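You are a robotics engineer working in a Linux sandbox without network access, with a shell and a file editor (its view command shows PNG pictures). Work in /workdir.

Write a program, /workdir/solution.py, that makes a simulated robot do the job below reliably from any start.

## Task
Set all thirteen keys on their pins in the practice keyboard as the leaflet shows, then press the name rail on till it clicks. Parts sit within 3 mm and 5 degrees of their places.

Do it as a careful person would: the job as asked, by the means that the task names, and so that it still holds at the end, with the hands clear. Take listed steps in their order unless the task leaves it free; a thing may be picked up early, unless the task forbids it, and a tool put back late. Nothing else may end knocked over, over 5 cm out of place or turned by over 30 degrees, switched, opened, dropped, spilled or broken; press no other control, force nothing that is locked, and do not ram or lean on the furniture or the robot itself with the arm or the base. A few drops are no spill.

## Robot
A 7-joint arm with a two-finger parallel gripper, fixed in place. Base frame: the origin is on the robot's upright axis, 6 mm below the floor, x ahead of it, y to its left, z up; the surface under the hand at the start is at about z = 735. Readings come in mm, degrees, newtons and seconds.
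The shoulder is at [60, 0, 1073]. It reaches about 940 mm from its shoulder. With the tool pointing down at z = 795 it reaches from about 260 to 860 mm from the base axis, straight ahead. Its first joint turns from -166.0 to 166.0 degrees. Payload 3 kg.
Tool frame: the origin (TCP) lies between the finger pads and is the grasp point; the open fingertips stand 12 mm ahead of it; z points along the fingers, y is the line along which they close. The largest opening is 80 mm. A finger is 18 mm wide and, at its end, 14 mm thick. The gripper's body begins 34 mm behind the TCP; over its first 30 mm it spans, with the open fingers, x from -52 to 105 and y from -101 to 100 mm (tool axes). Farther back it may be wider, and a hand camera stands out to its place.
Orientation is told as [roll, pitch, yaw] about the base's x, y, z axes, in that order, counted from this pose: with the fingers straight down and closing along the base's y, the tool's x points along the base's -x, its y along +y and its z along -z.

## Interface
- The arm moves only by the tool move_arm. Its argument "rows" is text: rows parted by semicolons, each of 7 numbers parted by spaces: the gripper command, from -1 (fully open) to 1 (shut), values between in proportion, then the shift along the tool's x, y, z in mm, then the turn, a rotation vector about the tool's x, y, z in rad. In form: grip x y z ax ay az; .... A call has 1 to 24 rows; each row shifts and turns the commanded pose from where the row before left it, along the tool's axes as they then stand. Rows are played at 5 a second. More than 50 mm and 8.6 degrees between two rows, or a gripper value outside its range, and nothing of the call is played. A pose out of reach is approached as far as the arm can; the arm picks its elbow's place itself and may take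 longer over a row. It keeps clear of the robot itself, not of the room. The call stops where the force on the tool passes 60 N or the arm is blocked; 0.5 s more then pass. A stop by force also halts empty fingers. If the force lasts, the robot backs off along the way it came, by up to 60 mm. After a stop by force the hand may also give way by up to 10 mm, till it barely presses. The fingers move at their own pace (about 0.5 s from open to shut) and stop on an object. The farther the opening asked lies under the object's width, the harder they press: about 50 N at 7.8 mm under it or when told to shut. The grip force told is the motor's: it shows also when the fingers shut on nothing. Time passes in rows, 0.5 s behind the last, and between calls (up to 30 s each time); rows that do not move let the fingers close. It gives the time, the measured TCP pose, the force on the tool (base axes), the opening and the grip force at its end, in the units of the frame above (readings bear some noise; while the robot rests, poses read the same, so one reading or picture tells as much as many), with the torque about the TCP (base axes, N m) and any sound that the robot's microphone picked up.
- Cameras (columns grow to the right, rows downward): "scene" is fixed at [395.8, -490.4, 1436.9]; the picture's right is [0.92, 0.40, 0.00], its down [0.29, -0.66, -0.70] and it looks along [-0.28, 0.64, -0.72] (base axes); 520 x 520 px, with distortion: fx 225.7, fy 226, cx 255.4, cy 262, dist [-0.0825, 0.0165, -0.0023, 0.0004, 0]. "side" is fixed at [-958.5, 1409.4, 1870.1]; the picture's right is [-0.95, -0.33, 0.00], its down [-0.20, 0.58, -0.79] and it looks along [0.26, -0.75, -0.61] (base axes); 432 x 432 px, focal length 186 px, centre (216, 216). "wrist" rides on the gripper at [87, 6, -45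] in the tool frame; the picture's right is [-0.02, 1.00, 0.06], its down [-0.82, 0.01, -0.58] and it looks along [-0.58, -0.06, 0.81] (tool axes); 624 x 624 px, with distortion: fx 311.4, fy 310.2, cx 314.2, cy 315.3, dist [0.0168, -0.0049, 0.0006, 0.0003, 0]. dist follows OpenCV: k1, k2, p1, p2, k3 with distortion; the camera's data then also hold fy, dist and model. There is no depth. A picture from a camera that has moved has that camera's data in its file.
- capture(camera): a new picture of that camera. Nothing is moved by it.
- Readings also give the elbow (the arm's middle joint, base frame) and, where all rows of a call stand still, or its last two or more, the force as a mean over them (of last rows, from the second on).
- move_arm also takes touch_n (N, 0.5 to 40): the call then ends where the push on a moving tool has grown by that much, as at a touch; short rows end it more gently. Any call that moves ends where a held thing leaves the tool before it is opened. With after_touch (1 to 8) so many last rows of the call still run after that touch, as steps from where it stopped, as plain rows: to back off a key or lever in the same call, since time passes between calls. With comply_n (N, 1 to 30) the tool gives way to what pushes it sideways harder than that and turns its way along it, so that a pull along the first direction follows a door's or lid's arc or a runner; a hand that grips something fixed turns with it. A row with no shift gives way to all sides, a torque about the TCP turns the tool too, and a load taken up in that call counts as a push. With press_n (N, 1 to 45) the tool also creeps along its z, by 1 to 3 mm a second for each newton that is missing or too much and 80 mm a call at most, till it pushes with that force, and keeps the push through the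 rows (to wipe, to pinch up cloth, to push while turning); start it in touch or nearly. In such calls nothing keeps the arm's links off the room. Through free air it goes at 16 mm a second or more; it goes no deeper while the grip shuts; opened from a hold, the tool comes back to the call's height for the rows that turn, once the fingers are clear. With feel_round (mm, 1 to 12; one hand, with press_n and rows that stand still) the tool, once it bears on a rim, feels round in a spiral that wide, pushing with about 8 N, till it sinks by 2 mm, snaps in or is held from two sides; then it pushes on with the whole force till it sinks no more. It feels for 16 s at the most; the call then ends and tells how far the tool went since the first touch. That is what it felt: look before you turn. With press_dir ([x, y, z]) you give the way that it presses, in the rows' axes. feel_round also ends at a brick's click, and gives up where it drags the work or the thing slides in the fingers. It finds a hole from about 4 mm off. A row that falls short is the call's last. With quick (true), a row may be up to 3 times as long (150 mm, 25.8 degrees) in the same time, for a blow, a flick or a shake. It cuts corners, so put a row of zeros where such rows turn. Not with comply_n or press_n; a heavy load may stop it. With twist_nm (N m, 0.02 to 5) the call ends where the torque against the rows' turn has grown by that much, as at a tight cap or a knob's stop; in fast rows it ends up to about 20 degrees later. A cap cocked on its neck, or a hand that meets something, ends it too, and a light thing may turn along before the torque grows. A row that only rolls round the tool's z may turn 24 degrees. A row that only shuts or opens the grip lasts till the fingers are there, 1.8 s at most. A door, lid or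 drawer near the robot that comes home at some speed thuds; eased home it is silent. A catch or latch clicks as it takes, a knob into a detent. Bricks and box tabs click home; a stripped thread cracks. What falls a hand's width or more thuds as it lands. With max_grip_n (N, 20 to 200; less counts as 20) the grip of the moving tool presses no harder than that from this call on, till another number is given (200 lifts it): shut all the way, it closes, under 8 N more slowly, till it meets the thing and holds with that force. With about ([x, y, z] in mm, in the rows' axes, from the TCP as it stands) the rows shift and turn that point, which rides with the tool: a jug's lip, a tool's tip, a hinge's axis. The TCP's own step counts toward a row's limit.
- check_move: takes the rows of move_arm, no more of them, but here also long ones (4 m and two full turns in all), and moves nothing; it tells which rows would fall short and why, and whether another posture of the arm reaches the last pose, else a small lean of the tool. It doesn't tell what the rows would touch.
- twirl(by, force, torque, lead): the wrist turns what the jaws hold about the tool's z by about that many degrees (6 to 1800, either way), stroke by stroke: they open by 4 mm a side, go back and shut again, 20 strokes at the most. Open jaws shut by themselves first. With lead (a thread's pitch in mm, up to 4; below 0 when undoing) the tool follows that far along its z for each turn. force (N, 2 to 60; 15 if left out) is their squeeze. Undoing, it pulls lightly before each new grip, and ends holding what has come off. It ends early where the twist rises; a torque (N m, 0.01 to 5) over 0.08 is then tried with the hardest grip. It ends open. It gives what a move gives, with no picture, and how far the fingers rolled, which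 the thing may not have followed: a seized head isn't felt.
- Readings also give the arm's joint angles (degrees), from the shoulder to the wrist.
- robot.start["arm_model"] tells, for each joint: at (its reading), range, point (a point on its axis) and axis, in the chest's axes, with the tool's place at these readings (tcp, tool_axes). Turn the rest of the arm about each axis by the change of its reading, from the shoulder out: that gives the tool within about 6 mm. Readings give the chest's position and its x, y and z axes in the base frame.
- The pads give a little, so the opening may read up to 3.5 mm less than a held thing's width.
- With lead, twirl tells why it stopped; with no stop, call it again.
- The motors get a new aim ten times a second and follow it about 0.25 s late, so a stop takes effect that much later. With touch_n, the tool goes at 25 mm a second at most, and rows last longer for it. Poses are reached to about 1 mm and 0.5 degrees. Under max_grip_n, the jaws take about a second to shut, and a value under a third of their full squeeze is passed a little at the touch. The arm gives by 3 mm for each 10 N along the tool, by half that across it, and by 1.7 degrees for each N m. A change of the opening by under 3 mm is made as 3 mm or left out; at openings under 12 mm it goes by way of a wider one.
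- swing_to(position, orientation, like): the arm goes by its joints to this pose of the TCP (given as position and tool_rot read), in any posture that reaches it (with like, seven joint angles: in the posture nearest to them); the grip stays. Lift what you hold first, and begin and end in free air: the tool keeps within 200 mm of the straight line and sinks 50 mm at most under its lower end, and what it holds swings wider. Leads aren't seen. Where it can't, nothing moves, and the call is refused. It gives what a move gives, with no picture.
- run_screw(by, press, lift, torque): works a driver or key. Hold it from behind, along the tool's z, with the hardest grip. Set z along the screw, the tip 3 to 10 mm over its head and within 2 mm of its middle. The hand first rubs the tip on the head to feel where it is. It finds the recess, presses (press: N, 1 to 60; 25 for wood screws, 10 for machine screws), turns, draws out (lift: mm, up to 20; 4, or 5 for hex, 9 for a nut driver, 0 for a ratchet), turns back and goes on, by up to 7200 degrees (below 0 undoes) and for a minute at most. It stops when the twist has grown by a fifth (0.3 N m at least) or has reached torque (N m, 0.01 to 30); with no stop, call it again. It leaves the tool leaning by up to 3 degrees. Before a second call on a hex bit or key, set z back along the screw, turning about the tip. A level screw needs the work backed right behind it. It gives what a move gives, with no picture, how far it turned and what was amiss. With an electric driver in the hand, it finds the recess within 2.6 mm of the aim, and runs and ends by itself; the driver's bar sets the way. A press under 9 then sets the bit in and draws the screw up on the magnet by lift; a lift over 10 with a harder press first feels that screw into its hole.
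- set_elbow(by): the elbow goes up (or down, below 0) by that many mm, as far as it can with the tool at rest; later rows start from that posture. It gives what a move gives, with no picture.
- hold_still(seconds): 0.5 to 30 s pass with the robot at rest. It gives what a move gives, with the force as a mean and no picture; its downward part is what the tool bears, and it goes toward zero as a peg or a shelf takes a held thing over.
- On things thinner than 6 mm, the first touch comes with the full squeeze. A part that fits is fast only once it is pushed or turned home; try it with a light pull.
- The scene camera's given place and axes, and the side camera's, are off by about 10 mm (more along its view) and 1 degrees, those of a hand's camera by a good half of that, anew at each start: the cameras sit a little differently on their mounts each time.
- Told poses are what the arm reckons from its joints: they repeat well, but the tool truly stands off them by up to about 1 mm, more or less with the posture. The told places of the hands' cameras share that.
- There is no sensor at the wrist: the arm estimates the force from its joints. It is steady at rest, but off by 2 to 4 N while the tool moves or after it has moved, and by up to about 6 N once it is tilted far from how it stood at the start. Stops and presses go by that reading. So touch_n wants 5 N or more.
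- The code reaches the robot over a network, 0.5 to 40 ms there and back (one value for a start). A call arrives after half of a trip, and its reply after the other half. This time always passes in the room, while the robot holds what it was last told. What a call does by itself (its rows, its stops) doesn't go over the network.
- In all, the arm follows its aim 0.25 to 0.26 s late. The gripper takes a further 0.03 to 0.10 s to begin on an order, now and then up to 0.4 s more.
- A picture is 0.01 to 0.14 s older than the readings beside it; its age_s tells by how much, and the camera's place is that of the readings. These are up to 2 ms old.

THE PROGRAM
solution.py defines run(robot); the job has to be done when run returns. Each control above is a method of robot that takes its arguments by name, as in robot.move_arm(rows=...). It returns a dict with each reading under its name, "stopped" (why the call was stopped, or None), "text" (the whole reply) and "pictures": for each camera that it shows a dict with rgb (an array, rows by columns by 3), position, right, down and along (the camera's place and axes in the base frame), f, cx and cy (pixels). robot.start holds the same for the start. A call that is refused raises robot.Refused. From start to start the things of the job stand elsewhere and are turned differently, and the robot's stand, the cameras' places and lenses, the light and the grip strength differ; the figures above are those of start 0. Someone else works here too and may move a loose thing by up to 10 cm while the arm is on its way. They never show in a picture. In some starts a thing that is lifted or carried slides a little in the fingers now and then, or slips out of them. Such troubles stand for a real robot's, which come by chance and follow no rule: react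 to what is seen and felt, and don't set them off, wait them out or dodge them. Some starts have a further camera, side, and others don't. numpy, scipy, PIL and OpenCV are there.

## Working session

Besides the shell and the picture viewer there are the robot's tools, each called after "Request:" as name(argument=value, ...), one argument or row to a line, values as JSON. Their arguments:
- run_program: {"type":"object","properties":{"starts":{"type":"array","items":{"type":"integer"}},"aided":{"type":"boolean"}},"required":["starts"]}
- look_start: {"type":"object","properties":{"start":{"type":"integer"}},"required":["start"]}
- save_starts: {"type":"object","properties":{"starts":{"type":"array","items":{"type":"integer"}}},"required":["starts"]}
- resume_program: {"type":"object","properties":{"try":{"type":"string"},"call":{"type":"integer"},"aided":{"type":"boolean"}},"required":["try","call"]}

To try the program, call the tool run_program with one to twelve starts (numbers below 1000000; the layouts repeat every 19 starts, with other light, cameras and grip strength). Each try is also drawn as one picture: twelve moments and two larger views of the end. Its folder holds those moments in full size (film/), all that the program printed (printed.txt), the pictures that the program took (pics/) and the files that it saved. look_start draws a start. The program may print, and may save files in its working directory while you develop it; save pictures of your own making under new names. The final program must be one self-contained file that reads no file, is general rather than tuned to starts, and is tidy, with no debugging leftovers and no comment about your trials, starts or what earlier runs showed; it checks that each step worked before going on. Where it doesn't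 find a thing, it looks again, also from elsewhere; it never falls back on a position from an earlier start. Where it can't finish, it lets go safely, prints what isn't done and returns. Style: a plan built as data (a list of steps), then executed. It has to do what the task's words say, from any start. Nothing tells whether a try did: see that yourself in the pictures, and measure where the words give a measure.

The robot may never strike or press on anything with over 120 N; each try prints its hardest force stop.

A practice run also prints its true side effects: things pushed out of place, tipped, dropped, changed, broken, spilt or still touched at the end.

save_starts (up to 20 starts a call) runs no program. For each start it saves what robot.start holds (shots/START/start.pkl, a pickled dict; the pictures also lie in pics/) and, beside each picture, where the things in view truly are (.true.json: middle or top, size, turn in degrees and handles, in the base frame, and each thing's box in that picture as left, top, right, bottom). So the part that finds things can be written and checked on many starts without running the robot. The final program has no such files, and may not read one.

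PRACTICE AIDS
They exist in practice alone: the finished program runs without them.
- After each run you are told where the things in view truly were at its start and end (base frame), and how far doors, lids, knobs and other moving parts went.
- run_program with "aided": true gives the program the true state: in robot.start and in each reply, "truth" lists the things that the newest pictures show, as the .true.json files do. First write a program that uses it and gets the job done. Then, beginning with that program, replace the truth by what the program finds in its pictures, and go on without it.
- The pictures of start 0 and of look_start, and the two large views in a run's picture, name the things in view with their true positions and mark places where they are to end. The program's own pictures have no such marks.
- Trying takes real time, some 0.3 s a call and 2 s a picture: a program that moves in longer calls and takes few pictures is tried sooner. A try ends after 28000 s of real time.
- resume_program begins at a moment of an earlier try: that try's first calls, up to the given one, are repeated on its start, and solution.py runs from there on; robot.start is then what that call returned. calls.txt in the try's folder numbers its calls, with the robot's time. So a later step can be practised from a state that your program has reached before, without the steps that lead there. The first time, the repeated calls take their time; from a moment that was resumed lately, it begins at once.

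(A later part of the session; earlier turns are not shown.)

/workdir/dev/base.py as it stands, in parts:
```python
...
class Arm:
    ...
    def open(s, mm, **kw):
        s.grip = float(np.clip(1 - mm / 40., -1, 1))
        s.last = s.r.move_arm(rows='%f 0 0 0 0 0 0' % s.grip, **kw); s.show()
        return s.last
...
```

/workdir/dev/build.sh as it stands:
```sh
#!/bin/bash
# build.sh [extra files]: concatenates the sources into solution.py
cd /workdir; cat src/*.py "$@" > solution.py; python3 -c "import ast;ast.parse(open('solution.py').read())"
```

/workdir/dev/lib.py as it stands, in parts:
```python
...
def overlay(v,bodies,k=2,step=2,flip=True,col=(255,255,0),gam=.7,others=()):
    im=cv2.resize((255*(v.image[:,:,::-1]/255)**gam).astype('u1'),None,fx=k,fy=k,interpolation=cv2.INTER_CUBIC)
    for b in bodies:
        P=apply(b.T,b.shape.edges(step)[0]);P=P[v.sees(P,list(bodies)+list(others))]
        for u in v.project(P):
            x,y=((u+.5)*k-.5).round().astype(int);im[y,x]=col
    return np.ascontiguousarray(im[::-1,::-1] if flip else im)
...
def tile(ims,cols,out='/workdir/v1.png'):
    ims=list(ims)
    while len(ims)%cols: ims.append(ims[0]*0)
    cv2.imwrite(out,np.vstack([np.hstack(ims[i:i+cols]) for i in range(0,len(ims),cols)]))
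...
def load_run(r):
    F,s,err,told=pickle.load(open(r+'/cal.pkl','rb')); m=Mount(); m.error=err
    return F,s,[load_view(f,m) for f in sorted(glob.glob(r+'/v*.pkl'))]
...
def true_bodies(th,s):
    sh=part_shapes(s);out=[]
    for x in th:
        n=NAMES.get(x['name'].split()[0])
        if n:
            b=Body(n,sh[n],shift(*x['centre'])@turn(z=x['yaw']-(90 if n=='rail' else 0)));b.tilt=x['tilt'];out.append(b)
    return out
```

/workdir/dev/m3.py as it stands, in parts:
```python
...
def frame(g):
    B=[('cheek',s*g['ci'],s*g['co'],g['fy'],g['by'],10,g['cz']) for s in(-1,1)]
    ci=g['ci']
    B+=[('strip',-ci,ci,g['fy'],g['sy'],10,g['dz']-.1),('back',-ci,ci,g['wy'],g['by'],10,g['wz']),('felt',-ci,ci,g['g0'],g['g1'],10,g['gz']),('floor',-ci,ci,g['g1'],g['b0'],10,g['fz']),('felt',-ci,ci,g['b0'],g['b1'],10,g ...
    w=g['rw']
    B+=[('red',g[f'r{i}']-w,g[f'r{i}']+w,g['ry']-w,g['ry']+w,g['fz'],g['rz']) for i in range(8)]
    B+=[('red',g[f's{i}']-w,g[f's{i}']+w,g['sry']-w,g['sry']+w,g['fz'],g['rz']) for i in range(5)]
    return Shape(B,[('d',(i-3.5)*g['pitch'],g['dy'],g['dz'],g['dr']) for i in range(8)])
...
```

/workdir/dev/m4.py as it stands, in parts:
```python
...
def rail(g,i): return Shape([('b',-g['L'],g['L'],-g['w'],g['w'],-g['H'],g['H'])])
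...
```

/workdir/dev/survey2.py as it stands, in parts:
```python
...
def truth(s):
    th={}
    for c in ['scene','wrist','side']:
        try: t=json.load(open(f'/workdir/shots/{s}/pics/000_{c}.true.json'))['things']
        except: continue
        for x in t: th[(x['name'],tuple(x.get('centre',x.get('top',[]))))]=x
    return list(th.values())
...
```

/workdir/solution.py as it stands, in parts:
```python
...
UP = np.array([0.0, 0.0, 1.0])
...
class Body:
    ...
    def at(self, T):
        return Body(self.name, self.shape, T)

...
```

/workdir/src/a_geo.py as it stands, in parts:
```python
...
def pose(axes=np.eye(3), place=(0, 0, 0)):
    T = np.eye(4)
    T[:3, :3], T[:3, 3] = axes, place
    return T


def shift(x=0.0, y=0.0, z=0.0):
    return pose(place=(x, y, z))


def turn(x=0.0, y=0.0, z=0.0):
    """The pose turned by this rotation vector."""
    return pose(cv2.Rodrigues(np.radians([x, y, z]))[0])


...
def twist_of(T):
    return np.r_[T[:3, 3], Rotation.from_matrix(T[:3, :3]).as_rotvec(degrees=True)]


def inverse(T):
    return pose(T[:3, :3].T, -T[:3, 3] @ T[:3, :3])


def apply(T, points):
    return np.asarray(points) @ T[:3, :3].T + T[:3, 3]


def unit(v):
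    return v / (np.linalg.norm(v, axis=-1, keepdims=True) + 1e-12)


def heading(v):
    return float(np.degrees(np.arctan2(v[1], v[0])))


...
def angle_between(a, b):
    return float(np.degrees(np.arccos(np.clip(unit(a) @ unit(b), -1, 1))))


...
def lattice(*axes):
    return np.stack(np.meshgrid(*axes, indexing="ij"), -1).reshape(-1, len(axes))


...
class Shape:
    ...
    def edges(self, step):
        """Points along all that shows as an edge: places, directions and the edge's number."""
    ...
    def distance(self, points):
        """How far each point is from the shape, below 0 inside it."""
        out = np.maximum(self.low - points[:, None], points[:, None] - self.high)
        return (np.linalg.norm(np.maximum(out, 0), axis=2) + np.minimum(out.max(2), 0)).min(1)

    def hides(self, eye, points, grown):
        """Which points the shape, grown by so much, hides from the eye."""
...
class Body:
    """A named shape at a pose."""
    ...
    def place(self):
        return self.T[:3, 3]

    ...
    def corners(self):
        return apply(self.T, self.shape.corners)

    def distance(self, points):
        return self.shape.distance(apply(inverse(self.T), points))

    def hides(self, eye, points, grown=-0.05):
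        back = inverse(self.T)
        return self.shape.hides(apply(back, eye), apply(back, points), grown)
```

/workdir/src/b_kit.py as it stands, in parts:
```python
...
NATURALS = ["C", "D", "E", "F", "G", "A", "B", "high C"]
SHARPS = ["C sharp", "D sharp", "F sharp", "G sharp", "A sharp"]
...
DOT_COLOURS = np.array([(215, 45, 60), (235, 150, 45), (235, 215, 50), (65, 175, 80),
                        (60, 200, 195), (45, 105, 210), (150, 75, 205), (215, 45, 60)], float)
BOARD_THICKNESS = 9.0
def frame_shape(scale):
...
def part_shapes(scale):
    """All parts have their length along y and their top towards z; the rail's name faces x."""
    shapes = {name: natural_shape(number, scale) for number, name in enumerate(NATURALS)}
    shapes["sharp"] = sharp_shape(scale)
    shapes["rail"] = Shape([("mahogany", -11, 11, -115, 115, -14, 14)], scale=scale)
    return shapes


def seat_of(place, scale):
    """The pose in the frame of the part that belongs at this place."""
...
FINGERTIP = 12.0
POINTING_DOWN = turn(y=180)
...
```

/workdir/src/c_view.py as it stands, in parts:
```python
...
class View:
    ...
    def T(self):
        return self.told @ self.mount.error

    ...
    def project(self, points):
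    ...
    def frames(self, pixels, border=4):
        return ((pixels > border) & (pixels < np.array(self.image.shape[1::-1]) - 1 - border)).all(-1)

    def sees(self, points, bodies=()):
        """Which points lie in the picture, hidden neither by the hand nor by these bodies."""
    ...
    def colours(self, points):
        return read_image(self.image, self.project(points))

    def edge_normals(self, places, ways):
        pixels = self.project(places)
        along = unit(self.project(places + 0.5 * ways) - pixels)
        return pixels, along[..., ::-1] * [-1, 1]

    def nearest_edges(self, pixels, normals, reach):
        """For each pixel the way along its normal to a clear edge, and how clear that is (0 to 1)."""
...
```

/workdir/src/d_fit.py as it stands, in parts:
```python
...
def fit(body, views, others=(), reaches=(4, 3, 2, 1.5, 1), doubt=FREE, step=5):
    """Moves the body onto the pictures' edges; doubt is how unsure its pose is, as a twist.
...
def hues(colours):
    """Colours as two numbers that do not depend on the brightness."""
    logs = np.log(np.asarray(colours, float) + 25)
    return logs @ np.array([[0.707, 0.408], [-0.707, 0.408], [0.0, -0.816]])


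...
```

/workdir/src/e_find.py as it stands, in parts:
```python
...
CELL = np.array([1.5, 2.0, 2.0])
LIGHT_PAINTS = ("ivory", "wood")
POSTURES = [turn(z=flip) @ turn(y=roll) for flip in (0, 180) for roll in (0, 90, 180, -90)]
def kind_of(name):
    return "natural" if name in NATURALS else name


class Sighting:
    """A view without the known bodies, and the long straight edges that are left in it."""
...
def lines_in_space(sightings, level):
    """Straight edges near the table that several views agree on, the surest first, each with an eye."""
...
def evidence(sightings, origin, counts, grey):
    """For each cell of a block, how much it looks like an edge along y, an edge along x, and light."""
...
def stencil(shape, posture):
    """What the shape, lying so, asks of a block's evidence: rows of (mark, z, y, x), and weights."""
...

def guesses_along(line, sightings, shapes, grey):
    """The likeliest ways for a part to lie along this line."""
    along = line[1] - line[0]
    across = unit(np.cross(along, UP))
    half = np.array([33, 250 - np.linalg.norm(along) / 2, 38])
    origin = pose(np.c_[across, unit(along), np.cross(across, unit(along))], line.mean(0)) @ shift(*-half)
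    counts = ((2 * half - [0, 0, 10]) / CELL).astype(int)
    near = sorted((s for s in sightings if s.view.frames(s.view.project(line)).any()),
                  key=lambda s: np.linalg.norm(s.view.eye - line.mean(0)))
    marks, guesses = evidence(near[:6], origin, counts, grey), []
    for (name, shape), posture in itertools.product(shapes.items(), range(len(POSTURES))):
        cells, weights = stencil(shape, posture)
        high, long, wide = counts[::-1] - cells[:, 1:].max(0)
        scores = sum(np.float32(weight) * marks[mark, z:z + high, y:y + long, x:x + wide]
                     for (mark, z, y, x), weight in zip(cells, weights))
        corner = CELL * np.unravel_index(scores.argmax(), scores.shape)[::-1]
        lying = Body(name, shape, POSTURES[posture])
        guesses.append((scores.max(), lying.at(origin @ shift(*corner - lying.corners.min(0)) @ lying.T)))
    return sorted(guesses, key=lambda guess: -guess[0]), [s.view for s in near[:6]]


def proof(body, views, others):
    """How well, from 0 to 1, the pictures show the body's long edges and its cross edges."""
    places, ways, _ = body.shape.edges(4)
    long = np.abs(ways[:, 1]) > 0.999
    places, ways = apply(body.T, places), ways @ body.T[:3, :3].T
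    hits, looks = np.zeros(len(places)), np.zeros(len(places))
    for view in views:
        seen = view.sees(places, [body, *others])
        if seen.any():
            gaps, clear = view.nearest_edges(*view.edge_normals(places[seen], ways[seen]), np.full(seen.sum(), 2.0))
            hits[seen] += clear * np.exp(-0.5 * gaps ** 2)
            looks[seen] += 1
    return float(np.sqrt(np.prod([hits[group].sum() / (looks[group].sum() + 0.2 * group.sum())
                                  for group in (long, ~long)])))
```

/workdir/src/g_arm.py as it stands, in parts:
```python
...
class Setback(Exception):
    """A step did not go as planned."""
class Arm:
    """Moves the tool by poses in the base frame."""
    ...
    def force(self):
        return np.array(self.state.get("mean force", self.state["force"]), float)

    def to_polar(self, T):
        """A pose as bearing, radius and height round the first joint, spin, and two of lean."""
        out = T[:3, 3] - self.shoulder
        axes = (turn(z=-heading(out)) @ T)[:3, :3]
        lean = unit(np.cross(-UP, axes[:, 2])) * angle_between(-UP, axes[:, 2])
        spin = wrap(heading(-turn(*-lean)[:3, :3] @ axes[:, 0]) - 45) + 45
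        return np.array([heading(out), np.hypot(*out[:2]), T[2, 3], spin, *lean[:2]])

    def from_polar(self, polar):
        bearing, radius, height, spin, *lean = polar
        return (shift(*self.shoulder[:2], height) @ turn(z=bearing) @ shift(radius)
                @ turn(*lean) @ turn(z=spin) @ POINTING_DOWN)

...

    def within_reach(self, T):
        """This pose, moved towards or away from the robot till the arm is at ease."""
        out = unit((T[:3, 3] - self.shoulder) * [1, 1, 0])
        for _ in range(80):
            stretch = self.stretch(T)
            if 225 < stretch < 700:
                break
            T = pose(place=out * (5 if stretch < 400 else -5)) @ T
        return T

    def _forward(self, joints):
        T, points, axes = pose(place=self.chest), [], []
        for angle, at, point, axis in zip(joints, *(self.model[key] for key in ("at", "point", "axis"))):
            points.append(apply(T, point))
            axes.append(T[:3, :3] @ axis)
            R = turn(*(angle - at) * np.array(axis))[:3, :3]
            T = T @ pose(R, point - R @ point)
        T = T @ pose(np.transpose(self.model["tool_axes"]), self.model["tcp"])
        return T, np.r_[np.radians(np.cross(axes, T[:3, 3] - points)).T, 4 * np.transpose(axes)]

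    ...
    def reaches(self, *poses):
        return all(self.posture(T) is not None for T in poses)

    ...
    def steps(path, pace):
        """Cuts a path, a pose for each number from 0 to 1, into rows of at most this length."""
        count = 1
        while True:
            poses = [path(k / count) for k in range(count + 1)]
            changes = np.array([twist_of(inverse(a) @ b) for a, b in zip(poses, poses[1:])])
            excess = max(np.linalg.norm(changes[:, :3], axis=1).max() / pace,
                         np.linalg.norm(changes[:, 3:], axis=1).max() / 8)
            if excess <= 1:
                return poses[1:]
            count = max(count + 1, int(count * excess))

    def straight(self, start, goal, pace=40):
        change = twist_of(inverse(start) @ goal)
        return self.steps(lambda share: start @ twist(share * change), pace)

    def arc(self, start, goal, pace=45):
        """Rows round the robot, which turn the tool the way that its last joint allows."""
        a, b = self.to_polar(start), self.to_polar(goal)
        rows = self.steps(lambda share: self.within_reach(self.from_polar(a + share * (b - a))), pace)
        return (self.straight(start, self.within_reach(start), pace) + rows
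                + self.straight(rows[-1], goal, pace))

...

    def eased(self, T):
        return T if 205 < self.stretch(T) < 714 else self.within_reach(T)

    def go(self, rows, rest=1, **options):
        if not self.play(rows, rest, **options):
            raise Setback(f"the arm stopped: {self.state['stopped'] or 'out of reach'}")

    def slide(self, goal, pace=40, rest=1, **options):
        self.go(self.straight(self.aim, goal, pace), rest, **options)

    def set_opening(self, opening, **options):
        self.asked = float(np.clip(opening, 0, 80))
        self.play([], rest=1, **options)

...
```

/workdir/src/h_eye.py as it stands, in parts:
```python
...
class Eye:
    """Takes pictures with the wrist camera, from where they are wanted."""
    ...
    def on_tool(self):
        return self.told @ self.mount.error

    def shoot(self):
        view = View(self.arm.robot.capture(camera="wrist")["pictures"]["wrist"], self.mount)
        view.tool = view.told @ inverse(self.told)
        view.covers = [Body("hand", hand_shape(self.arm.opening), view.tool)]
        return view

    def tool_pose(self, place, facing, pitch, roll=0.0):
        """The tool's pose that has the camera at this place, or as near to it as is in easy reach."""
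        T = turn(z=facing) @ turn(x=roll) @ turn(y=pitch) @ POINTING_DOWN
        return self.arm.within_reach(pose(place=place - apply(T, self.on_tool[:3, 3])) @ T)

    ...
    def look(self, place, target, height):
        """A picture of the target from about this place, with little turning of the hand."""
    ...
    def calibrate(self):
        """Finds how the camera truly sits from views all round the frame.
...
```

View /workdir/v1.png

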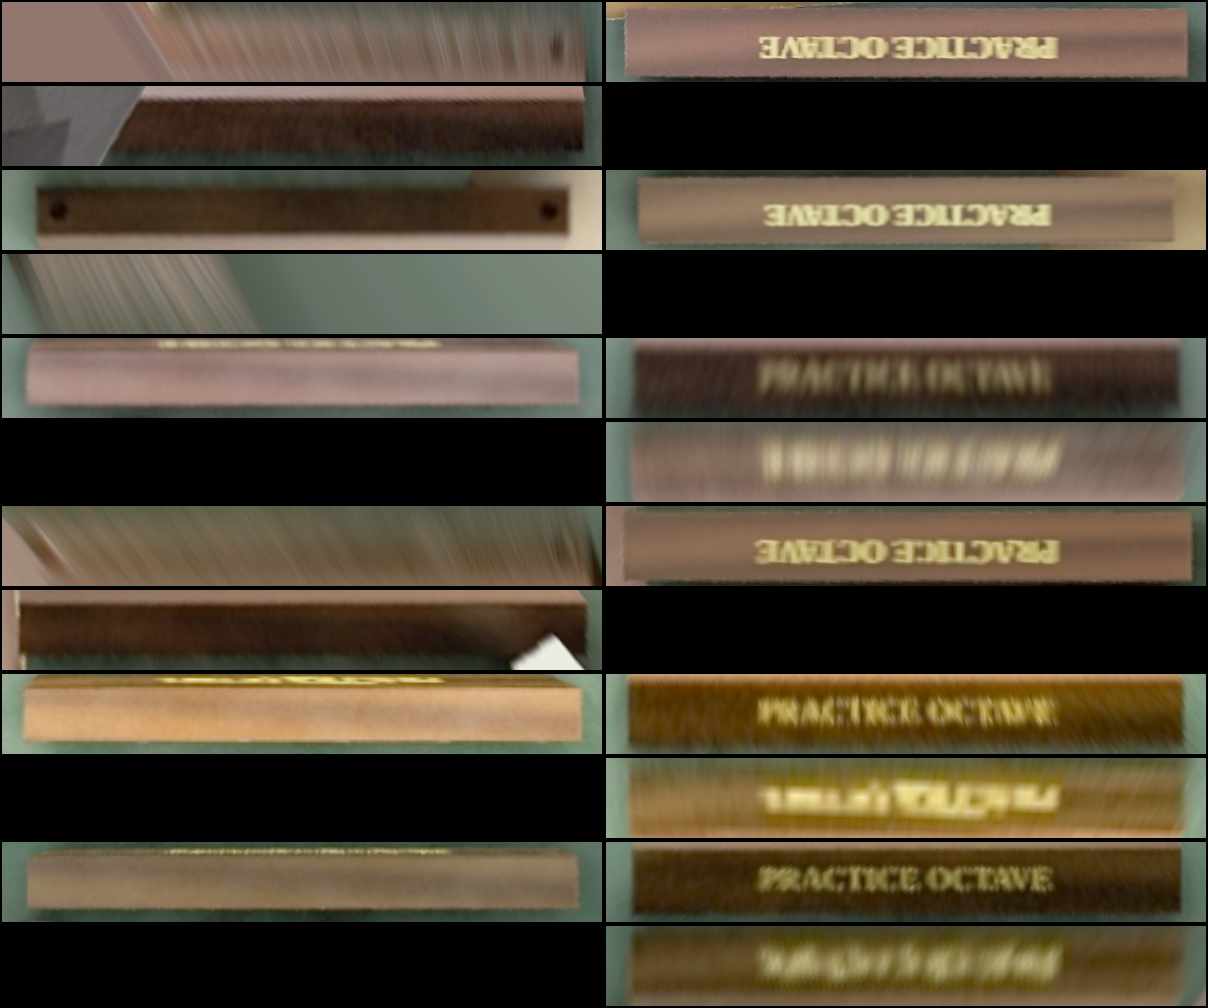

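```bash
cd /workdir && python3 - <<'EOF'
s=open('src/e_find.py').read()
s=s[:s.index('def proof(')]
s+='''def judge(body, views, others):
    """How surely, from 0 to 1, the pictures show the body, and how much of them it explains."""
    places, ways, _ = body.shape.edges(4)
    long = np.abs(ways[:, 1]) > 0.999
    places, ways = apply(body.T, places), ways @ body.T[:3, :3].T
    hits, looks = np.zeros(len(places)), np.zeros(len(places))
    for view in views:
        seen = view.sees(places, [body, *others])
        if seen.any():
            slack = np.maximum(0.5 * view.focal[0] / np.linalg.norm(places[seen] - view.eye, axis=1), 1)
            gaps, clear = view.nearest_edges(*view.edge_normals(places[seen], ways[seen]), 2 * slack)
            hits[seen] += clear * np.exp(-0.5 * (gaps / slack) ** 2)
            looks[seen] += 1
    shares = [hits[group].sum() / (looks[group].sum() + 0.1 * group.sum()) for group in (long, ~long)]
    return float(np.sqrt(np.prod(shares))), float((hits - 0.25 * looks) @ np.where(long, 1, 3))


def find_parts(views, known, shapes, wanted, level, grey):
    """Looks for loose parts of the wanted kinds; grey parts the light paints from the dark ones.

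    Naturals come back under the name of a key of like outline.
    """
    sightings, wanted = [Sighting(view, known) for view in views], list(wanted)
    found, tried = [], []
    for line, eye in lines_in_space(sightings, level):
        middle = line.mean(0)
        if not wanted or len(tried) > 20 + 6 * len(views):
            break
        if any(part.hides(eye, np.array([2 * middle - eye]), grown=5)[0] for part in found):
            continue
        if any(np.abs(np.cross(line - old[0], unit(old[1] - old[0]))).max() < 8
               and np.linalg.norm(middle - old.mean(0)) < 60 for old in tried):
            continue
        tried.append(line)
        outlines = {name: shapes[name] for name in ("C", "D", "E", "high C", "sharp", "rail")}
        guesses, near = guesses_along(line, sightings, outlines, grey)
        guesses = [part for score, part in guesses[:7] if score > max(0.6, guesses[0][0] - 0.12)]
        fits = [fit(part, near, known + found, (3, 2, 1.5, 1), (3, 3, 3, 2, 8, 2))[0] for part in guesses
                if part.corners[:, 2].min() > level - BOARD_THICKNESS - 5]
        verdicts = [(*judge(part, near, known + found), part) for part in fits]
        if verdicts:
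            sureness, _, part = max(verdicts, key=lambda verdict: verdict[1])
            if sureness > SURE and kind_of(part.name) in wanted and not overlaps(part, found):
                wanted.remove(kind_of(part.name))
                found.append(part)
    return found


def overlaps(part, others):
    core = apply(part.T, np.linspace(part.shape.low + 5, part.shape.high - 5, 12).reshape(-1, 3))
    return any(other.distance(core).min() < 0 for other in others)


def nearest_views(views, place, count=6):
    return sorted((view for view in views if view.frames(view.project(place), -60)),
                  key=lambda view: np.linalg.norm(view.eye - place))[:count]


def name_costs(key, views, others, shapes):
    """How badly each natural's outline and dot colour suit this key."""
    views = nearest_views(views, key.place)
    explained = np.array([judge(fit(Body(name, shapes[name], key.T), views, others, (2, 1), (2,) * 6)[0],
                                views, others)[1] for name in NATURALS])
    costs = 5 * (1 - explained / max(explained.max(), 1))
    _, middle, radius = key.shape.discs[0]
    ring = [middle + 0.72 * radius * turn(z=angle)[:3, 0] for angle in range(0, 360, 30)]
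    points = apply(key.T, [middle + [0, 2.3 * radius, 0], *ring])
    tints = [hues(view.colours(points)) for view in views
             if view.sees(points, others).all() and unit(view.eye - points[0]) @ key.T[:3, 2] > 0.25]
    if tints:
        tint = np.median([tint[1:] - tint[0] for tint in tints], axis=(0, 1))
        costs += np.minimum([angle_between(tint, hue) / 40 for hue in hues(DOT_COLOURS)], 2)
    return costs


def rail_uprightness(rail, views, others):
    """Above 0 where the name stands above the rail's middle and the holes are on its underside."""
    half, votes = rail.shape.most, 0.0
    for view, side in itertools.product(views, (-1, 1)):
        towards = unit(view.eye - rail.place) @ rail.T[:3, :3]
        weights = np.maximum(side * towards - 0.25, 0) * 300 / np.linalg.norm(view.eye - rail.place)
        heights = np.linspace(-0.65, 0.65, 27)
        name = apply(rail.T, half * lattice([1.01 * side], np.linspace(-0.5, 0.5, 60), heights))
        if weights[0] > 0 and view.sees(name, others).all():
            profile = np.log(view.colours(name)[:, 1] + 25).reshape(60, -1).mean(0)
            votes += weights[0] * 2 * np.mean(profile * np.sign(heights))
        spots = apply(rail.T, half * lattice([0], [-0.913, 0.913, -0.83, 0.83], [1.01 * side]))
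        if weights[2] > 0 and view.sees(spots, others).all():
            logs = np.log(view.colours(spots).mean(1) + 25)
            votes -= weights[2] * side * (np.mean(logs[2:] - logs[:2]) - 0.08)
    return votes
'''
s=s.replace('LIGHT_PAINTS =','SURE = 0.42\nLIGHT_PAINTS =')
s=s.replace('''    for (name, shape), posture in itertools.product(shapes.items(), range(len(POSTURES))):
''','''    for (name, shape), posture in itertools.product(shapes.items(), range(len(POSTURES))):
        if name == "rail" and posture > 1:
            continue
''')
open('src/e_find.py','w').write(s)
EOF
cat > dev/t4.py <<'EOF'
exec(open('/workdir/dev/lib.py').read())
for st in map(int,sys.argv[1:]):
    F,s,VV=load_run('/workdir/runs/009_start%d'%st);V=VV[-10:]
    fr=Body('frame',frame_shape(s),F);TB=true_bodies(truth(st),s)
    P=apply(F,s*lattice([-40,0,40],[60,70],[21]));grey=1.05*np.median(np.concatenate([v.colours(P[v.sees(P,[fr])]).mean(1) for v in V if v.sees(P,[fr]).any()]))
    t=time.time();sh=part_shapes(s)
    got=find_parts(V,[fr],sh,['natural']*8+['sharp']*5+['rail'],F[2,3],grey)
    print('start',st,len(got),'%.0fs'%(time.time()-t))
    for c in got:
        o=[fr]+[b for b in got if b is not c]
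        tb=min(TB,key=lambda b:np.linalg.norm(b.place-c.place))
        x=''
        if c.name in NATURALS: x=name_costs(c,V,o,sh);x=(NATURALS[x.argmin()],np.sort(x)[:2])
        if c.name=='rail': x=rail_uprightness(c,VV,o)
        print('  ',c.name,'%.2f'%judge(c,nearest_views(V,c.place),o)[0],tb.name,tb.tilt,twist_of(inverse(tb.T)@c.T).round().astype(int).tolist(),x)
EOF
export OMP_NUM_THREADS=1; python3 dev/t4.py 4 8 9 > /tmp/a & python3 dev/t4.py 10 12 14 >/tmp/b; wait; cat /tmp/a /tmp/b
```

```text
start 4 14 10s
   C 0.80 F 0 [0, 1, 0, 0, -1, 0] ('F', array([0.33, 1.85]))
   high C 0.84 high C 0 [0, 0, 0, 0, 0, 0] ('high C', array([0.62, 2.18]))
   D 0.79 D 0 [0, 0, 0, 0, 0, 0] ('D', array([0.16, 2.47]))
   sharp 0.73 sharp 0 [0, 0, 0, 0, 0, 0] 
   sharp 0.75 sharp 0 [0, 0, 0, 0, 0, 0] 
   E 0.78 B 0 [0, 0, 0, 0, 1, 0] ('B', array([0.22, 2.47]))
   D 0.74 A 0 [1, 0, 0, 0, 2, -1] ('A', array([0.3 , 2.07]))
   rail 0.74 rail 90 [0, 0, 0, 0, 90, 0] 0.31676344008119395
   E 0.75 E 0 [0, -1, 0, 0, 0, 0] ('E', array([0.07, 2.3 ]))
   C 0.83 C 0 [0, 1, 0, 0, 0, 0] ('C', array([0.64, 2.29]))
   sharp 0.69 sharp 0 [0, 0, 0, 0, 0, 0] 
   sharp 0.73 sharp 0 [0, -1, 0, 0, 0, 0] 
   sharp 0.69 sharp 0 [0, 1, 0, 0, 0, 0] 
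   D 0.61 G 90 [0, 1, 1, 70, -72, 70] ('D', array([0.65, 1.26]))
start 8 14 8s
   C 0.77 F 0 [0, 0, 0, 0, -1, 0] ('F', array([0.18, 2.06]))
   E 0.72 B 0 [0, -1, 0, 0, 2, 0] ('B', array([0.06, 2.16]))
   high C 0.77 high C 0 [1, 0, 0, 0, 1, 0] ('high C', array([0.16, 1.99]))
   D 0.76 D 0 [0, 0, 0, 0, 0, 0] ('D', array([0.04, 2.62]))
   sharp 0.67 sharp 0 [0, 0, 0, 0, 0, 0] 
   sharp 0.68 sharp 0 [0, 0, 0, 0, 0, 0] 
   C 0.77 C 0 [0, 0, 0, 0, 0, 0] ('C', array([0.18, 2.12]))
   sharp 0.60 sharp 0 [0, 1, -1, 0, 0, 0] 
   rail 0.52 rail 90 [-4, -1, -4, 4, 0, 180] 0.08146218070247867
   D 0.71 A 0 [1, 0, 0, 0, 2, 0] ('A', array([0.14, 2.05]))
   E 0.74 E 0 [0, 0, -1, 0, -1, 0] ('E', array([0.03, 2.69]))
   sharp 0.65 sharp 0 [0, 0, -1, 0, 0, 0] 
   D 0.65 G 0 [-1, 0, 0, 0, -1, 1] ('G', array([0.04, 1.78]))
   sharp 0.60 sharp 0 [0, 0, -1, 0, 0, 0] 
start 9 14 11s
   high C 0.70 high C 0 [0, 0, 0, 0, 0, 0] ('high C', array([0.31, 2.15]))
   rail 0.65 rail 0 [0, 0, 0, 0, 0, -180] 0.4419328206934348
   C 0.67 F 0 [-1, 0, 0, 0, 1, 0] ('F', array([0.05, 2.08]))
   D 0.63 A 0 [1, 0, 0, 0, 0, 0] ('A', array([0.25, 2.02]))
   D 0.65 D 0 [0, -1, 1, 0, -1, 0] ('D', array([0.05, 2.87]))
   sharp 0.57 sharp 0 [0, -1, 1, 0, 0, 0] 
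   sharp 0.59 sharp 0 [0, 0, 1, 0, 0, 0] 
   E 0.62 E 0 [0, 1, 0, 0, 0, 0] ('E', array([0.02, 2.76]))
   C 0.66 C 0 [0, 0, 0, 0, 1, 0] ('C', array([0.3 , 2.05]))
   sharp 0.60 sharp 0 [0, 1, 0, 0, 0, 0] 
   sharp 0.58 sharp 0 [0, -1, 0, 0, 0, 0] 
   sharp 0.59 sharp 0 [0, 0, 0, 0, 0, 0] 
   D 0.67 G 10 [0, -1, 0, -2, 8, 1] ('G', array([0.18, 1.83]))
   E 0.56 B 0 [2, -1, 0, 0, -1, 0] ('B', array([0.12, 2.5 ]))
start 10 14 9s
   E 0.76 B 0 [2, 0, 1, 0, 1, 0] ('B', array([0.02, 2.51]))
   high C 0.84 high C 0 [1, 0, 1, 0, 0, 0] ('high C', array([0.1 , 1.75]))
   sharp 0.76 sharp 0 [2, 0, 1, 0, 0, 0] 
   D 0.83 D 0 [1, 0, 1, 0, 0, 0] ('D', array([0.06, 2.48]))
   rail 0.74 rail 90 [-1, 0, 1, -127, 0, 127] -0.2701963601123096
   D 0.73 A 0 [2, -1, 1, 0, 2, -1] ('A', array([0.08, 2.19]))
   C 0.76 F 0 [-2, 1, 1, 0, 0, 0] ('F', array([0.2, 2.5]))
   sharp 0.66 sharp 0 [-1, -1, 1, 0, -1, 0] 
   C 0.83 C 0 [1, -2, 1, 0, 0, 0] ('C', array([0.11, 1.98]))
   E 0.78 E 0 [0, 1, 1, 0, -1, 0] ('E', array([0.04, 2.47]))
   D 0.70 G 0 [-1, -1, 1, 0, -1, 0] ('G', array([0.01, 2.15]))
   sharp 0.73 sharp 0 [-1, 0, 1, 0, 0, 0] 
   sharp 0.70 sharp 0 [-1, 1, 1, 0, -1, 0] 
   sharp 0.68 sharp 0 [1, -1, 1, 0, 0, 0] 
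start 12 14 12s
   E 0.71 E 0 [0, -1, 0, 0, -1, 0] ('E', array([0.08, 2.47]))
   high C 0.79 high C 0 [0, 0, 0, 0, 0, 0] ('high C', array([0.59, 2.42]))
   D 0.77 D 0 [0, 0, 0, 0, 0, 0] ('D', array([0.25, 2.43]))
   C 0.76 F 0 [-1, 0, 0, 0, 1, 0] ('F', array([0.03, 1.84]))
   D 0.74 A 0 [2, 0, 1, 0, 0, -1] ('A', array([0.09, 1.45]))
   sharp 0.73 sharp 0 [0, 0, 0, 0, 0, 1] 
   E 0.74 B 0 [0, 1, 0, 0, 3, 0] ('B', array([0.36, 2.23]))
   sharp 0.74 sharp 0 [-1, 1, 0, 0, 0, 0] 
   sharp 0.69 sharp 0 [1, 0, 0, 0, 0, 0] 
   C 0.80 C 0 [0, 0, 0, 0, 0, 0] ('C', array([0.59, 2.19]))
   rail 0.76 rail 0 [0, 0, 0, 0, 0, 180] 0.3913888898021939
   D 0.70 G 0 [-1, 0, 0, 0, -2, 0] ('G', array([0.02, 1.58]))
   sharp 0.70 sharp 0 [0, 0, 0, 0, 0, 0] 
   sharp 0.73 sharp 0 [0, 0, 0, 0, 0, 0] 
start 14 14 18s
   E 0.72 E 0 [0, 1, -1, 0, 1, 0] ('E', array([0.1 , 2.31]))
   C 0.77 C 0 [-1, -1, -1, 0, 0, 0] ('C', array([0.06, 2.03]))
   high C 0.82 high C 0 [0, -1, -1, 0, 0, 0] ('high C', array([0.08, 1.82]))
   sharp 0.72 sharp 0 [-1, 1, 0, 0, 0, 0] 
   E 0.75 B 0 [-1, 0, 0, 0, 1, 0] ('B', array([0.03, 2.35]))
   D 0.74 A 0 [0, -1, 0, 0, 2, -1] ('A', array([0.02, 1.58]))
   D 0.78 D 0 [0, -1, 0, 0, -1, 0] ('D', array([0.17, 2.45]))
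   rail 0.74 rail 0 [0, 0, 0, 0, 0, -180] 0.39021480359620536
   sharp 0.74 sharp 0 [0, 1, -1, 0, 0, 0] 
   sharp 0.68 sharp 0 [0, -1, -1, 0, 0, 1] 
   sharp 0.68 sharp 0 [0, 0, -1, 0, 0, 0] 
   sharp 0.72 sharp 0 [0, 0, -1, 0, 0, 0] 
   C 0.78 F 0 [-1, -1, -1, 0, 0, 0] ('F', array([0.21, 2.22]))
   D 0.67 G 0 [-2, -1, -1, 0, 0, 0] ('G', array([0.08, 1.82]))
```

```bash
cd /workdir && cat > dev/t6.py <<'EOF'
exec(open('/workdir/dev/lib.py').read())
st=8
F,s,VV=load_run('/workdir/runs/009_start%d'%st);V=VV[-10:]
fr=Body('frame',frame_shape(s),F);TB=true_bodies(truth(st),s)
P=apply(F,s*lattice([-40,0,40],[60,70],[21]));grey=1.05*np.median(np.concatenate([v.colours(P[v.sees(P,[fr])]).mean(1) for v in V if v.sees(P,[fr]).any()]))
sh=part_shapes(s);tb=[b for b in TB if b.name=='rail'][0]
_g=guesses_along
def guesses_along(line,*a):
    G,W=_g(line,*a)
    if np.linalg.norm(G[0][1].place-tb.place)<40:
        print(apply(inverse(tb.T),line),len(W))
        for sc,b in G[:7]:
            c=fit(b,W,[fr],(3,2,1.5,1),(3,3,3,2,8,2))[0]
            print(round(sc,2),b.name,twist_of(inverse(tb.T)@b.T).round(),twist_of(inverse(tb.T)@c.T).round(),judge(c,W,[fr]))
        global WW;WW=W
    return G,W
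got=find_parts(V,[fr],sh,['natural']*8+['sharp']*5+['rail'],F[2,3],grey)
tile([overlay(v,got,k=1) for v in WW],3)
EOF
python3 dev/t6.py
```

```text
[[ -13.24   87.55    9.79]
 [ -13.71 -107.3     9.84]] 6
0.77 rail [ -4.  -1.  -3.   0.   0. 180.] [ -4.  -1.  -4.   4.   0. 180.] (0.5234507789664193, 330.1461870813963)
0.76 sharp [ -40.  -71.   -8.   -0. -180.    0.] [-40. -71.  -9.  -0. 176.   3.] (0.10731230498101571, -157.2441697291891)
0.74 sharp [-40. -71.  -8. 180.  -0.  -0.] [ -40.  -71.   -8. -179.   -0.   -5.] (0.11461425400829985, -148.22308201761325)
0.74 rail [ -33.  -53.   10. -127.    0.  127.] [ -31.  -50.    6. -124.    1.  130.] (0.11929443415081516, -86.43167357349411)
0.69 sharp [ -8. -21.   1.  -0. -90.  -0.] [ -9. -20.   4.  -0. -87.   0.] (0.4056257564265868, 299.4148212424072)
0.68 sharp [  -8.  -21.    1. -127.    0.  127.] [  -9.  -20.    4. -124.    0.  131.] (0.4333443206717672, 308.5025421667734)
0.67 sharp [-20. -19. -13.   0.  90.  -0.] [-19. -20. -13.   0.  91.   0.] (0.2988006090628147, 91.51097531653849)
```

```bash
cd /workdir && python3 - <<'EOF'
s=open('src/e_find.py').read()
a=s.index('def guesses_along');b=s.index('def judge')
s=s[:a]+'''def guesses_along(line, sightings, shapes, grey):
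    """The ways for a part to have this line as an edge, each with a score, the likeliest first."""
    along, length = unit(line[1] - line[0]), np.linalg.norm(line[1] - line[0])
    across = unit(np.cross(along, UP))
    half = np.ceil([42, 256 - length / 2, 42] / CELL).astype(int)
    origin = pose(np.c_[across, along, np.cross(across, along)], line.mean(0)) @ shift(*-half * CELL)
    counts, play = 2 * half - [0, 0, 5], np.round([4, 10 - length / 2, 5] / CELL).astype(int)
    marks, guesses = evidence(sightings, origin, counts, grey), []
    for (name, shape), posture in itertools.product(shapes.items(), range(len(POSTURES))):
        cells, weights = stencil(shape, posture)
        size = cells[:, :0:-1].max(0)
        first = np.maximum(half - size - play, 0)
        wide, long, high = np.minimum(half + play + 1, counts - size) - first
        if long > 0 and (name != "rail" or posture < 2):
            scores = sum(np.float32(weight) * marks[mark, z:z + high, y:y + long, x:x + wide]
                         for (mark, z, y, x), weight in zip(cells + [0, *first[::-1]], weights))
            corner = CELL * (first + np.unravel_index(scores.argmax(), scores.shape)[::-1])
            lying = Body(name, shape, POSTURES[posture])
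            guesses.append((scores.max(), lying.at(origin @ shift(*corner - lying.corners.min(0)) @ lying.T)))
    return sorted(guesses, key=lambda guess: -guess[0])


'''+s[b:]
s=s.replace('''        guesses, near = guesses_along(line, sightings, outlines, grey)
''','''        near = nearest_views(views, middle)
        guesses = guesses_along(line, [s for s in sightings if s.view in near], outlines, grey)
''')
open('src/e_find.py','w').write(s)
s=open('dev/t4.py').read()
s=s.replace("        print('  ',c.name,'%.2f'%judge(c,nearest_views(V,c.place),o)[0]","        j=judge(c,nearest_views(V,c.place),o)[0]\n        if j<.6 or np.abs(twist_of(inverse(tb.T)@c.T)).max()>3: print('  ',c.name,'%.2f'%j")
open('dev/t4.py','w').write(s)
EOF
export OMP_NUM_THREADS=1; python3 dev/t4.py 4 8 9 > /tmp/a & python3 dev/t4.py 10 12 14 >/tmp/b; wait; cat /tmp/a /tmp/b
```

```text
start 4 14 8s
   rail 0.74 rail 90 [0, 0, 0, 0, 90, 0] 0.3166383556235913
   D 0.61 G 90 [0, 1, 1, 70, -72, 70] ('D', array([0.65, 1.28]))
start 8 14 7s
   sharp 0.60 sharp 0 [0, 1, -1, 0, 0, 0] 
   rail 0.67 rail 90 [0, -1, 0, -128, 0, 126] -0.49255875069928734
   sharp 0.60 sharp 0 [0, 0, -1, 0, 0, 0] 
start 9 14 10s
   rail 0.65 rail 0 [0, 0, 0, 0, 0, -180] 0.44176037545065183
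   sharp 0.57 sharp 0 [0, -1, 1, 0, 0, 0] 
   sharp 0.59 sharp 0 [0, 0, 1, 0, 0, 0] 
   sharp 0.58 sharp 0 [0, 1, -1, 0, 0, 0] 
   sharp 0.58 sharp 0 [0, -1, 0, 0, 0, 0] 
   sharp 0.59 sharp 0 [0, 0, 0, 0, 0, 0] 
   D 0.67 G 10 [0, -1, 0, -2, 8, 1] ('G', array([0.18, 1.82]))
   E 0.56 B 0 [2, -1, 0, 0, -1, 0] ('B', array([0.12, 2.5 ]))
start 10 14 8s
   rail 0.74 rail 90 [-1, 0, 1, 0, 90, 0] 0.2698444173910029
start 12 14 9s
   rail 0.76 rail 0 [0, 0, 0, 0, 0, 180] 0.39142258005839997
start 14 14 11s
   rail 0.74 rail 0 [0, 0, 0, 0, 0, -180] 0.3899926069770769
```

```bash
cd /workdir && python3 - <<'EOF'
s=open('src/g_arm.py').read()
a=s.index('    def arc(');b=s.index('    def eased')
s=s[:a]+'''    def crossing(self, start, goal, pace=45):
        """Rows that turn the tool the way that its last joint allows, drawing it in while it turns."""
        a, b = self.to_polar(start), self.to_polar(goal)

        def path(share):
            polar = a + share * (b - a)
            out = (start + share * (goal - start))[:3, 3] - self.shoulder
            polar[:2] = heading(out), np.hypot(*out[:2]) - np.sin(np.pi * share) * min(abs(b[3] - a[3]), 120) / 2
            return self.eased(self.from_polar(polar))

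        return self.steps(path, pace)

    def route(self, goal, height, pace=45):
        """Rows that rise to this height, go over to above the goal and sink onto it."""
        start, end = (self.eased(shift(z=max(height - T[2, 3], 0)) @ T) for T in (self.aim, goal))
        return (self.straight(self.aim, start, pace) + self.crossing(start, end, pace)
                + self.straight(end, goal, pace))

'''+s[b:]
a=s.index('    def eased');b=s.index('    def go(')
s=s[:a]+s[b:]
a=s.index('    def within_reach');b=s.index('    def _forward')
s=s[:a]+'''    def eased(self, T, spare=0):
        """This pose, moved towards or away from the robot till it is in reach with so much to spare."""
        bearing, radius, *rest = self.to_polar(T)
        radius = max(radius, 130 + 207 * T[:3, 2] @ turn(z=bearing)[:3, 0])
        for _ in range(25):
            T = self.from_polar([bearing, radius, *rest])
            stretch = self.stretch(T)
            excess = stretch - np.clip(stretch, 200 + spare, 713 - spare)
            if abs(excess) < 0.5:
                break
            radius -= excess
        return T

'''+s[b:]
s=s.replace('''            if excess <= 1:
                return poses[1:]
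''','''            if excess <= 1:
                return poses[1:] if excess > 1e-4 else []
            if count > 400:
                raise Setback("no smooth way to a pose")
''')
open('src/g_arm.py','w').write(s)
s=open('src/h_eye.py').read()
s=s.replace("self.arm.within_reach(pose(place=place - apply(T, self.on_tool[:3, 3])) @ T)","self.arm.eased(pose(place=place - apply(T, self.on_tool[:3, 3])) @ T, 20)")
open('src/h_eye.py','w').write(s)
EOF
cat > src/i_scene.py <<'EOF'


# ---------------------------------------------------------------- what lies where

SURVEY = [(-130, -230), (-330, -200), (-480, -60), (-340, 20), (-200, -20),
          (200, -20), (340, 20), (480, -60), (330, -200), (130, -230)]


def levelled(T):
    return pose(place=T[:3, 3]) @ turn(z=heading(T[:, 0]))


class Bench:
    """What the robot knows of the frame and the parts."""

    def __init__(self, eye):
        self.eye = eye
        T, self.scale, views = eye.calibrate()
        self.frame = Body("frame", frame_shape(self.scale), levelled(T @ shift(z=30)) @ shift(z=-30))
        self.level, self.shapes = self.frame.place[2], part_shapes(self.scale)
        self.loose, self.fitted = [], {}
        floor = apply(T, self.scale * lattice([-40, 0, 40], [60, 70], [21]))
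        self.grey = 1.05 * np.median(np.concatenate(
            [view.colours(floor).mean(1)[view.sees(floor, [self.frame])] for view in views]))

    @property
    def keyboard(self):
        return [self.frame] + [part.at(self.frame.T @ part.T) for part in self.fitted.values()]

    def survey(self):
        F = self.frame.T
        views = [self.eye.look(apply(F, [x, y, 300]), apply(F, [x, 0.4 * y, 0]), self.level + 200)
                 for x, y in SURVEY]
        parts = find_parts(views, self.keyboard, self.shapes, ["natural"] * 8 + ["sharp"] * 5 + ["rail"], self.level, self.grey)
        keys = [part for part in parts if part.name in NATURALS]
        costs = [name_costs(key, views, self.keyboard + [p for p in parts if p is not key], self.shapes) for key in keys]
        self.loose = [part for part in parts if part not in keys]
        for i, j in zip(*linear_sum_assignment(costs)):
            key = Body(NATURALS[j], self.shapes[NATURALS[j]], keys[i].T)
            self.loose.append(fit(key, nearest_views(views, key.place), self.keyboard, (2, 1.5, 1))[0])
EOF
cat > dev/e4.py <<'EOF'

def grip_on(shape, y, roll, depth, side, pitch):
    Q = turn(y=roll)
    corners = (shape.corners @ Q[:3, :3]).reshape(-1, 8, 3)
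    low, high = corners.min(1), corners.max(1)
    here = (low[:, 1] < y + 10) & (high[:, 1] > y - 10)
    tip = high[here, 2].max() - depth
    here &= high[:, 2] > tip
    left, right = low[here, 0].min(), high[here, 0].max()
    return Q @ shift((left + right) / 2, y, tip) @ turn(x=pitch) @ turn(z=90 * side) @ POINTING_DOWN @ shift(z=-FINGERTIP), right - left

def run(robot):
    arm = Arm(robot); eye = Eye(arm); B = Bench(eye); s = B.scale
    print('mount', twist_of(eye.mount.error), 'frame', twist_of(B.frame.T), s)
    pickle.dump((B.frame.T, s, eye.mount.error, eye.told), open('cal.pkl', 'wb'))
    B.survey()
    H = B.level + 130
    arm.set_opening(0)
    for x in (105, -105):
        T = B.frame.T @ shift(x * s, -40, 55 * s + 12) @ turn(z=0) @ POINTING_DOWN
        if not arm.reaches(T): T = T @ turn(z=180)
        arm.go(arm.route(shift(z=4) @ T, H), rest=3)
        for z in (3, 2, 1, 0, -1, -2, -3, -4, -5):
            arm.play([shift(z=z) @ T], rest=3); print('touch', z, arm.pose[2, 3] - T[2, 3], arm.force)
            if arm.force[2] > 12: break
    for name in NATURALS[:4] + SHARPS[:2]:
        part = [p for p in B.loose if p.name == (name if name in NATURALS else 'sharp')][0]; B.loose.remove(part)
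        G, w = grip_on(part.shape, -40, 0, 6.5, 1, 0)
        if not arm.reaches(part.T @ G): G, w = grip_on(part.shape, -40, 0, 6.5, -1, 0)
        arm.asked = 80
        arm.go(arm.route(arm.eased(shift(z=100) @ part.T @ G), H), rest=2)
        v = eye.shoot()
        p2, sh = fit(part, [v], B.keyboard + B.loose, doubt=(3, 3, .7, .3, .5, 2))
        print(name, 'relook', twist_of(inverse(part.T) @ p2.T), sh, judge(p2, [v], B.keyboard + B.loose), p2.place[2] - B.level); part = p2.at(levelled(p2.T))
        arm.asked = w + 8
        arm.slide(shift(z=14) @ part.T @ G)
        arm.slide(part.T @ G, pace=5, touch_n=8)
        arm.set_opening(0); print('width', w, arm.opening)
        seat = seat_of(name, s)
        arm.go(arm.route(B.frame.T @ shift(z=75) @ seat @ G, H, 35), rest=2)
        held = inverse(G)
        for z in (28, 28, 17, None):
            v = eye.shoot()
            p = part.at(v.tool @ held)
            p2, sh = fit(p, [v], (), (2, 1.5, 1, .7, .5, .4), (1, 4, 1.5, 2, .7, .5), 3)
            f2, sf = fit(B.frame, [v], B.keyboard[1:] + [p2], (2, 1.5, 1, .7, .7), (3, 3, .5, .1, .1, 1))
            print(name, 'held', twist_of(G @ inverse(v.tool) @ p2.T), round(sh, 2), 'frame', twist_of(inverse(B.frame.T) @ f2.T), round(sf, 2), 'rel', twist_of(inverse(f2.T @ seat) @ p2.T))
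            held = inverse(v.tool) @ p2.T; B.frame = f2
            goal = f2.T @ shift(z=z or 7.5 + 3 * (name == 'C')) @ seat @ inverse(held) @ inverse(v.tool) @ arm.aim
            ok = arm.play(arm.straight(arm.aim, goal, 20 if z == 28 else 3), rest=2, **({} if z == 28 else dict(touch_n=6)))
        v = eye.shoot()
        arm.set_opening(w + 8)
        arm.slide(shift(z=15) @ arm.aim)
        arm.asked = 80
        arm.slide(shift(z=70) @ arm.aim, rest=2)
        v = eye.shoot()
        p = part.at(B.frame.T @ seat)
        f2, sf = fit(B.frame, [v], B.keyboard[1:] + [p], (2, 1.5, 1, .7, .7), (3, 3, .5, .1, .1, 1))
        p2, sh = fit(p, [v], B.keyboard, (2, 1.5, 1, .7))
        print(name, 'seated', twist_of(inverse(f2.T @ seat) @ p2.T), sh, 'frame', twist_of(inverse(B.frame.T) @ f2.T))
        B.frame = f2; B.fitted[name] = part.at(seat)
    print('\n' * 3000)
EOF
dev/build.sh dev/dbg.py dev/e4.py
```

```text
(no output)
```

Request:
run_program(
  starts=[1],
)

```text
start 1: the program crashed; ended at 171 s after 124 calls; force stops 0; side effects: none; picture: runs/010_start1/film.png
truly, at the start (base frame, mm): key frame middle [308.0, 473.0, 766.0], turned -51.0 degrees; red dot key middle [464.0, 291.0, 743.0], turned -49.0 degrees; orange dot key middle [96.0, 719.0, 743.0], turned -49.0 degrees; yellow dot key middle [179.0, 594.0, 743.0], turned -34.0 degrees; green dot key middle [396.0, 369.0, 743.0], turned 121.0 degrees; teal dot key middle [554.0, 186.0, 743.0], turned -49.0 degrees; blue dot key middle [496.0, 253.0, 743.0], turned -49.0 degrees; purple dot key middle [36.0, 787.0, 743.0], turned -49.0 degrees; wide red dot key middle [127.0, 682.0, 743.0], turned -49.0 degrees; sharp key middle [157.0, 648.0, 749.0], turned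 -47.0 degrees; sharp key middle [412.0, 310.0, 749.0], turned 137.0 degrees; sharp key middle [66.0, 754.0, 749.0], turned -49.0 degrees; sharp key middle [526.0, 220.0, 749.0], turned -49.0 degrees; sharp key middle [53.0, 482.0, 749.0], turned -139.0 degrees; name rail middle [343.0, 175.0, 746.0], turned 120.0 degrees; keyboard project board middle [270.0, 465.0, 728.0], turned -49.0 degrees
truly, at the end (base frame, mm): key frame middle [308.0, 473.0, 766.0], turned -51.0 degrees; red dot key middle [264.0, 535.0, 771.0], turned -51.0 degrees; orange dot key middle [277.0, 518.0, 771.0], turned -51.0 degrees; yellow dot key middle [291.0, 501.0, 771.0], turned -51.0 degrees; green dot key middle [396.0, 369.0, 743.0], turned 121.0 degrees; teal dot key middle [554.0, 186.0, 743.0], turned -49.0 degrees; blue dot key middle [496.0, 253.0, 743.0], turned -49.0 degrees; purple dot key middle [36.0, 787.0, 743.0], turned -49.0 degrees; wide red dot key middle [127.0, 682.0, 743.0], turned -49.0 degrees; sharp key middle [157.0, 648.0, 749.0], turned -47.0 degrees; sharp key middle [412.0, 310.0, 749.0], turned 137.0 degrees; sharp key middle [66.0, 754.0, 749.0], turned -49.0 degrees; sharp key middle [526.0, 220.0, 749.0], turned -49.0 degrees; sharp key middle [53.0, 482.0, 749.0], turned -139.0 degrees; name rail middle [343.0, 175.0, 746.0], turned 120.0 degrees; keyboard project board middle [270.0, 465.0, 728.0], turned -49.0 degrees
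 17.16 -0.06 -0.26 -0.16]
      . t158.5 n4 {'touch_n': 6} [262.6, 472.6, 793.8] err [0.3, -0.3, -0.9, 0.1, 0.1, 0.1] F [0.6, 0.9, -0.8] op 10.8 49.9 J [68, 24, -1, 133, 2, 21, 25]  
   [view 39]
      . t159.5 n0  [262.6, 472.5, 793.9] err [0.3, -0.4, -1.0, 0.1, 0.1, 0.1] F [0.5, 0.9, -0.4] op 20.8 0.0 J [68, 24, -1, 133, 2, 21, 25]  
      . t160.4 n1  [262.5, 472.4, 808.7] err [0.5, -0.4, -0.8, 0.1, 0.1, 0.1] F [0.6, 0.4, -0.2] op 20.8 0.0 J [68, 22, -1, 134, 2, 23, 25]  
      . t161.8 n2  [262.5, 472.4, 878.9] err [0.5, -0.4, -1.0, -0.0, -0.1, 0.0] F [0.5, -1.0, 0.2] op 79.6 0.1 J [68, 12, -1, 135, 1, 32, 26]  
   [view 40]
E seated [ 0.47  0.22  0.94 -0.24 -0.39  0.11] 0.9431273446443977 frame [-0.31  0.05  0.22 -0.    0.02  0.01]
      . t168.0 n23  [433.1, 385.1, 860.7] err [-0.1, 0.3, -1.8, -0.0, -0.1, 0.1] F [1.7, 0.9, -0.3] op 79.6 0.1 J [37, 17, 8, 130, -3, 32, -163]  
   [view 41]
F relook [-0.14 -0.01 -0.35 -0.31 -0.03  0.02] 0.9649533487639381 (0.8131555675964985, 290.9852138304046) 10.473491944540115
      . t169.4 n3  [432.9, 385.1, 774.6] err [-0.2, 0.3, -1.8, 0.1, -0.2, 0.1] F [-0.4, -0.2, -0.1] op 19.6 0.0 J [40, 29, 4, 128, -5, 22, -161]  
      . t171.0 n3 {'touch_n': 8} [432.9, 385.7, 763.3] err [0.1, -0.2, -4.5, 0.7, -0.1, -0.1] F [0.6, 0.0, 0.2] op 19.6 0.1 J [39, 31, 5, 127, -5, 20, -161] stopped in row 4: the force on the tool changed by as much as was asked; the commanded pose now lies on the row's line, as far along as the tool got {'stopped in row 4': "the force on the tool changed by as much as was asked; the commanded pose now lies on the row's line, as far along as the tool got"}
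Traceback (most recent call last):
  File "solution.py", line 1015, in run
    arm.slide(part.T @ G, pace=5, touch_n=8)
    ~~~~~~~~~^^^^^^^^^^^^^^^^^^^^^^^^^^^^^^^
  File "solution.py", line 812, in slide
    self.go(self.straight(self.aim, goal, pace), rest, **options)
    ~~~~~~~^^^^^^^^^^^^^^^^^^^^^^^^^^^^^^^^^^^^^^^^^^^^^^^^^^^^^^
  File "solution.py", line 809, in go
    raise Setback(f"the arm stopped: {self.state['stopped'] or 'out of reach'}")
<run_path>.Setback: the arm stopped: stopped in row 4: the force on the tool changed by as much as was asked; the commanded pose now lies on the row's line, as far along as the tool got
```

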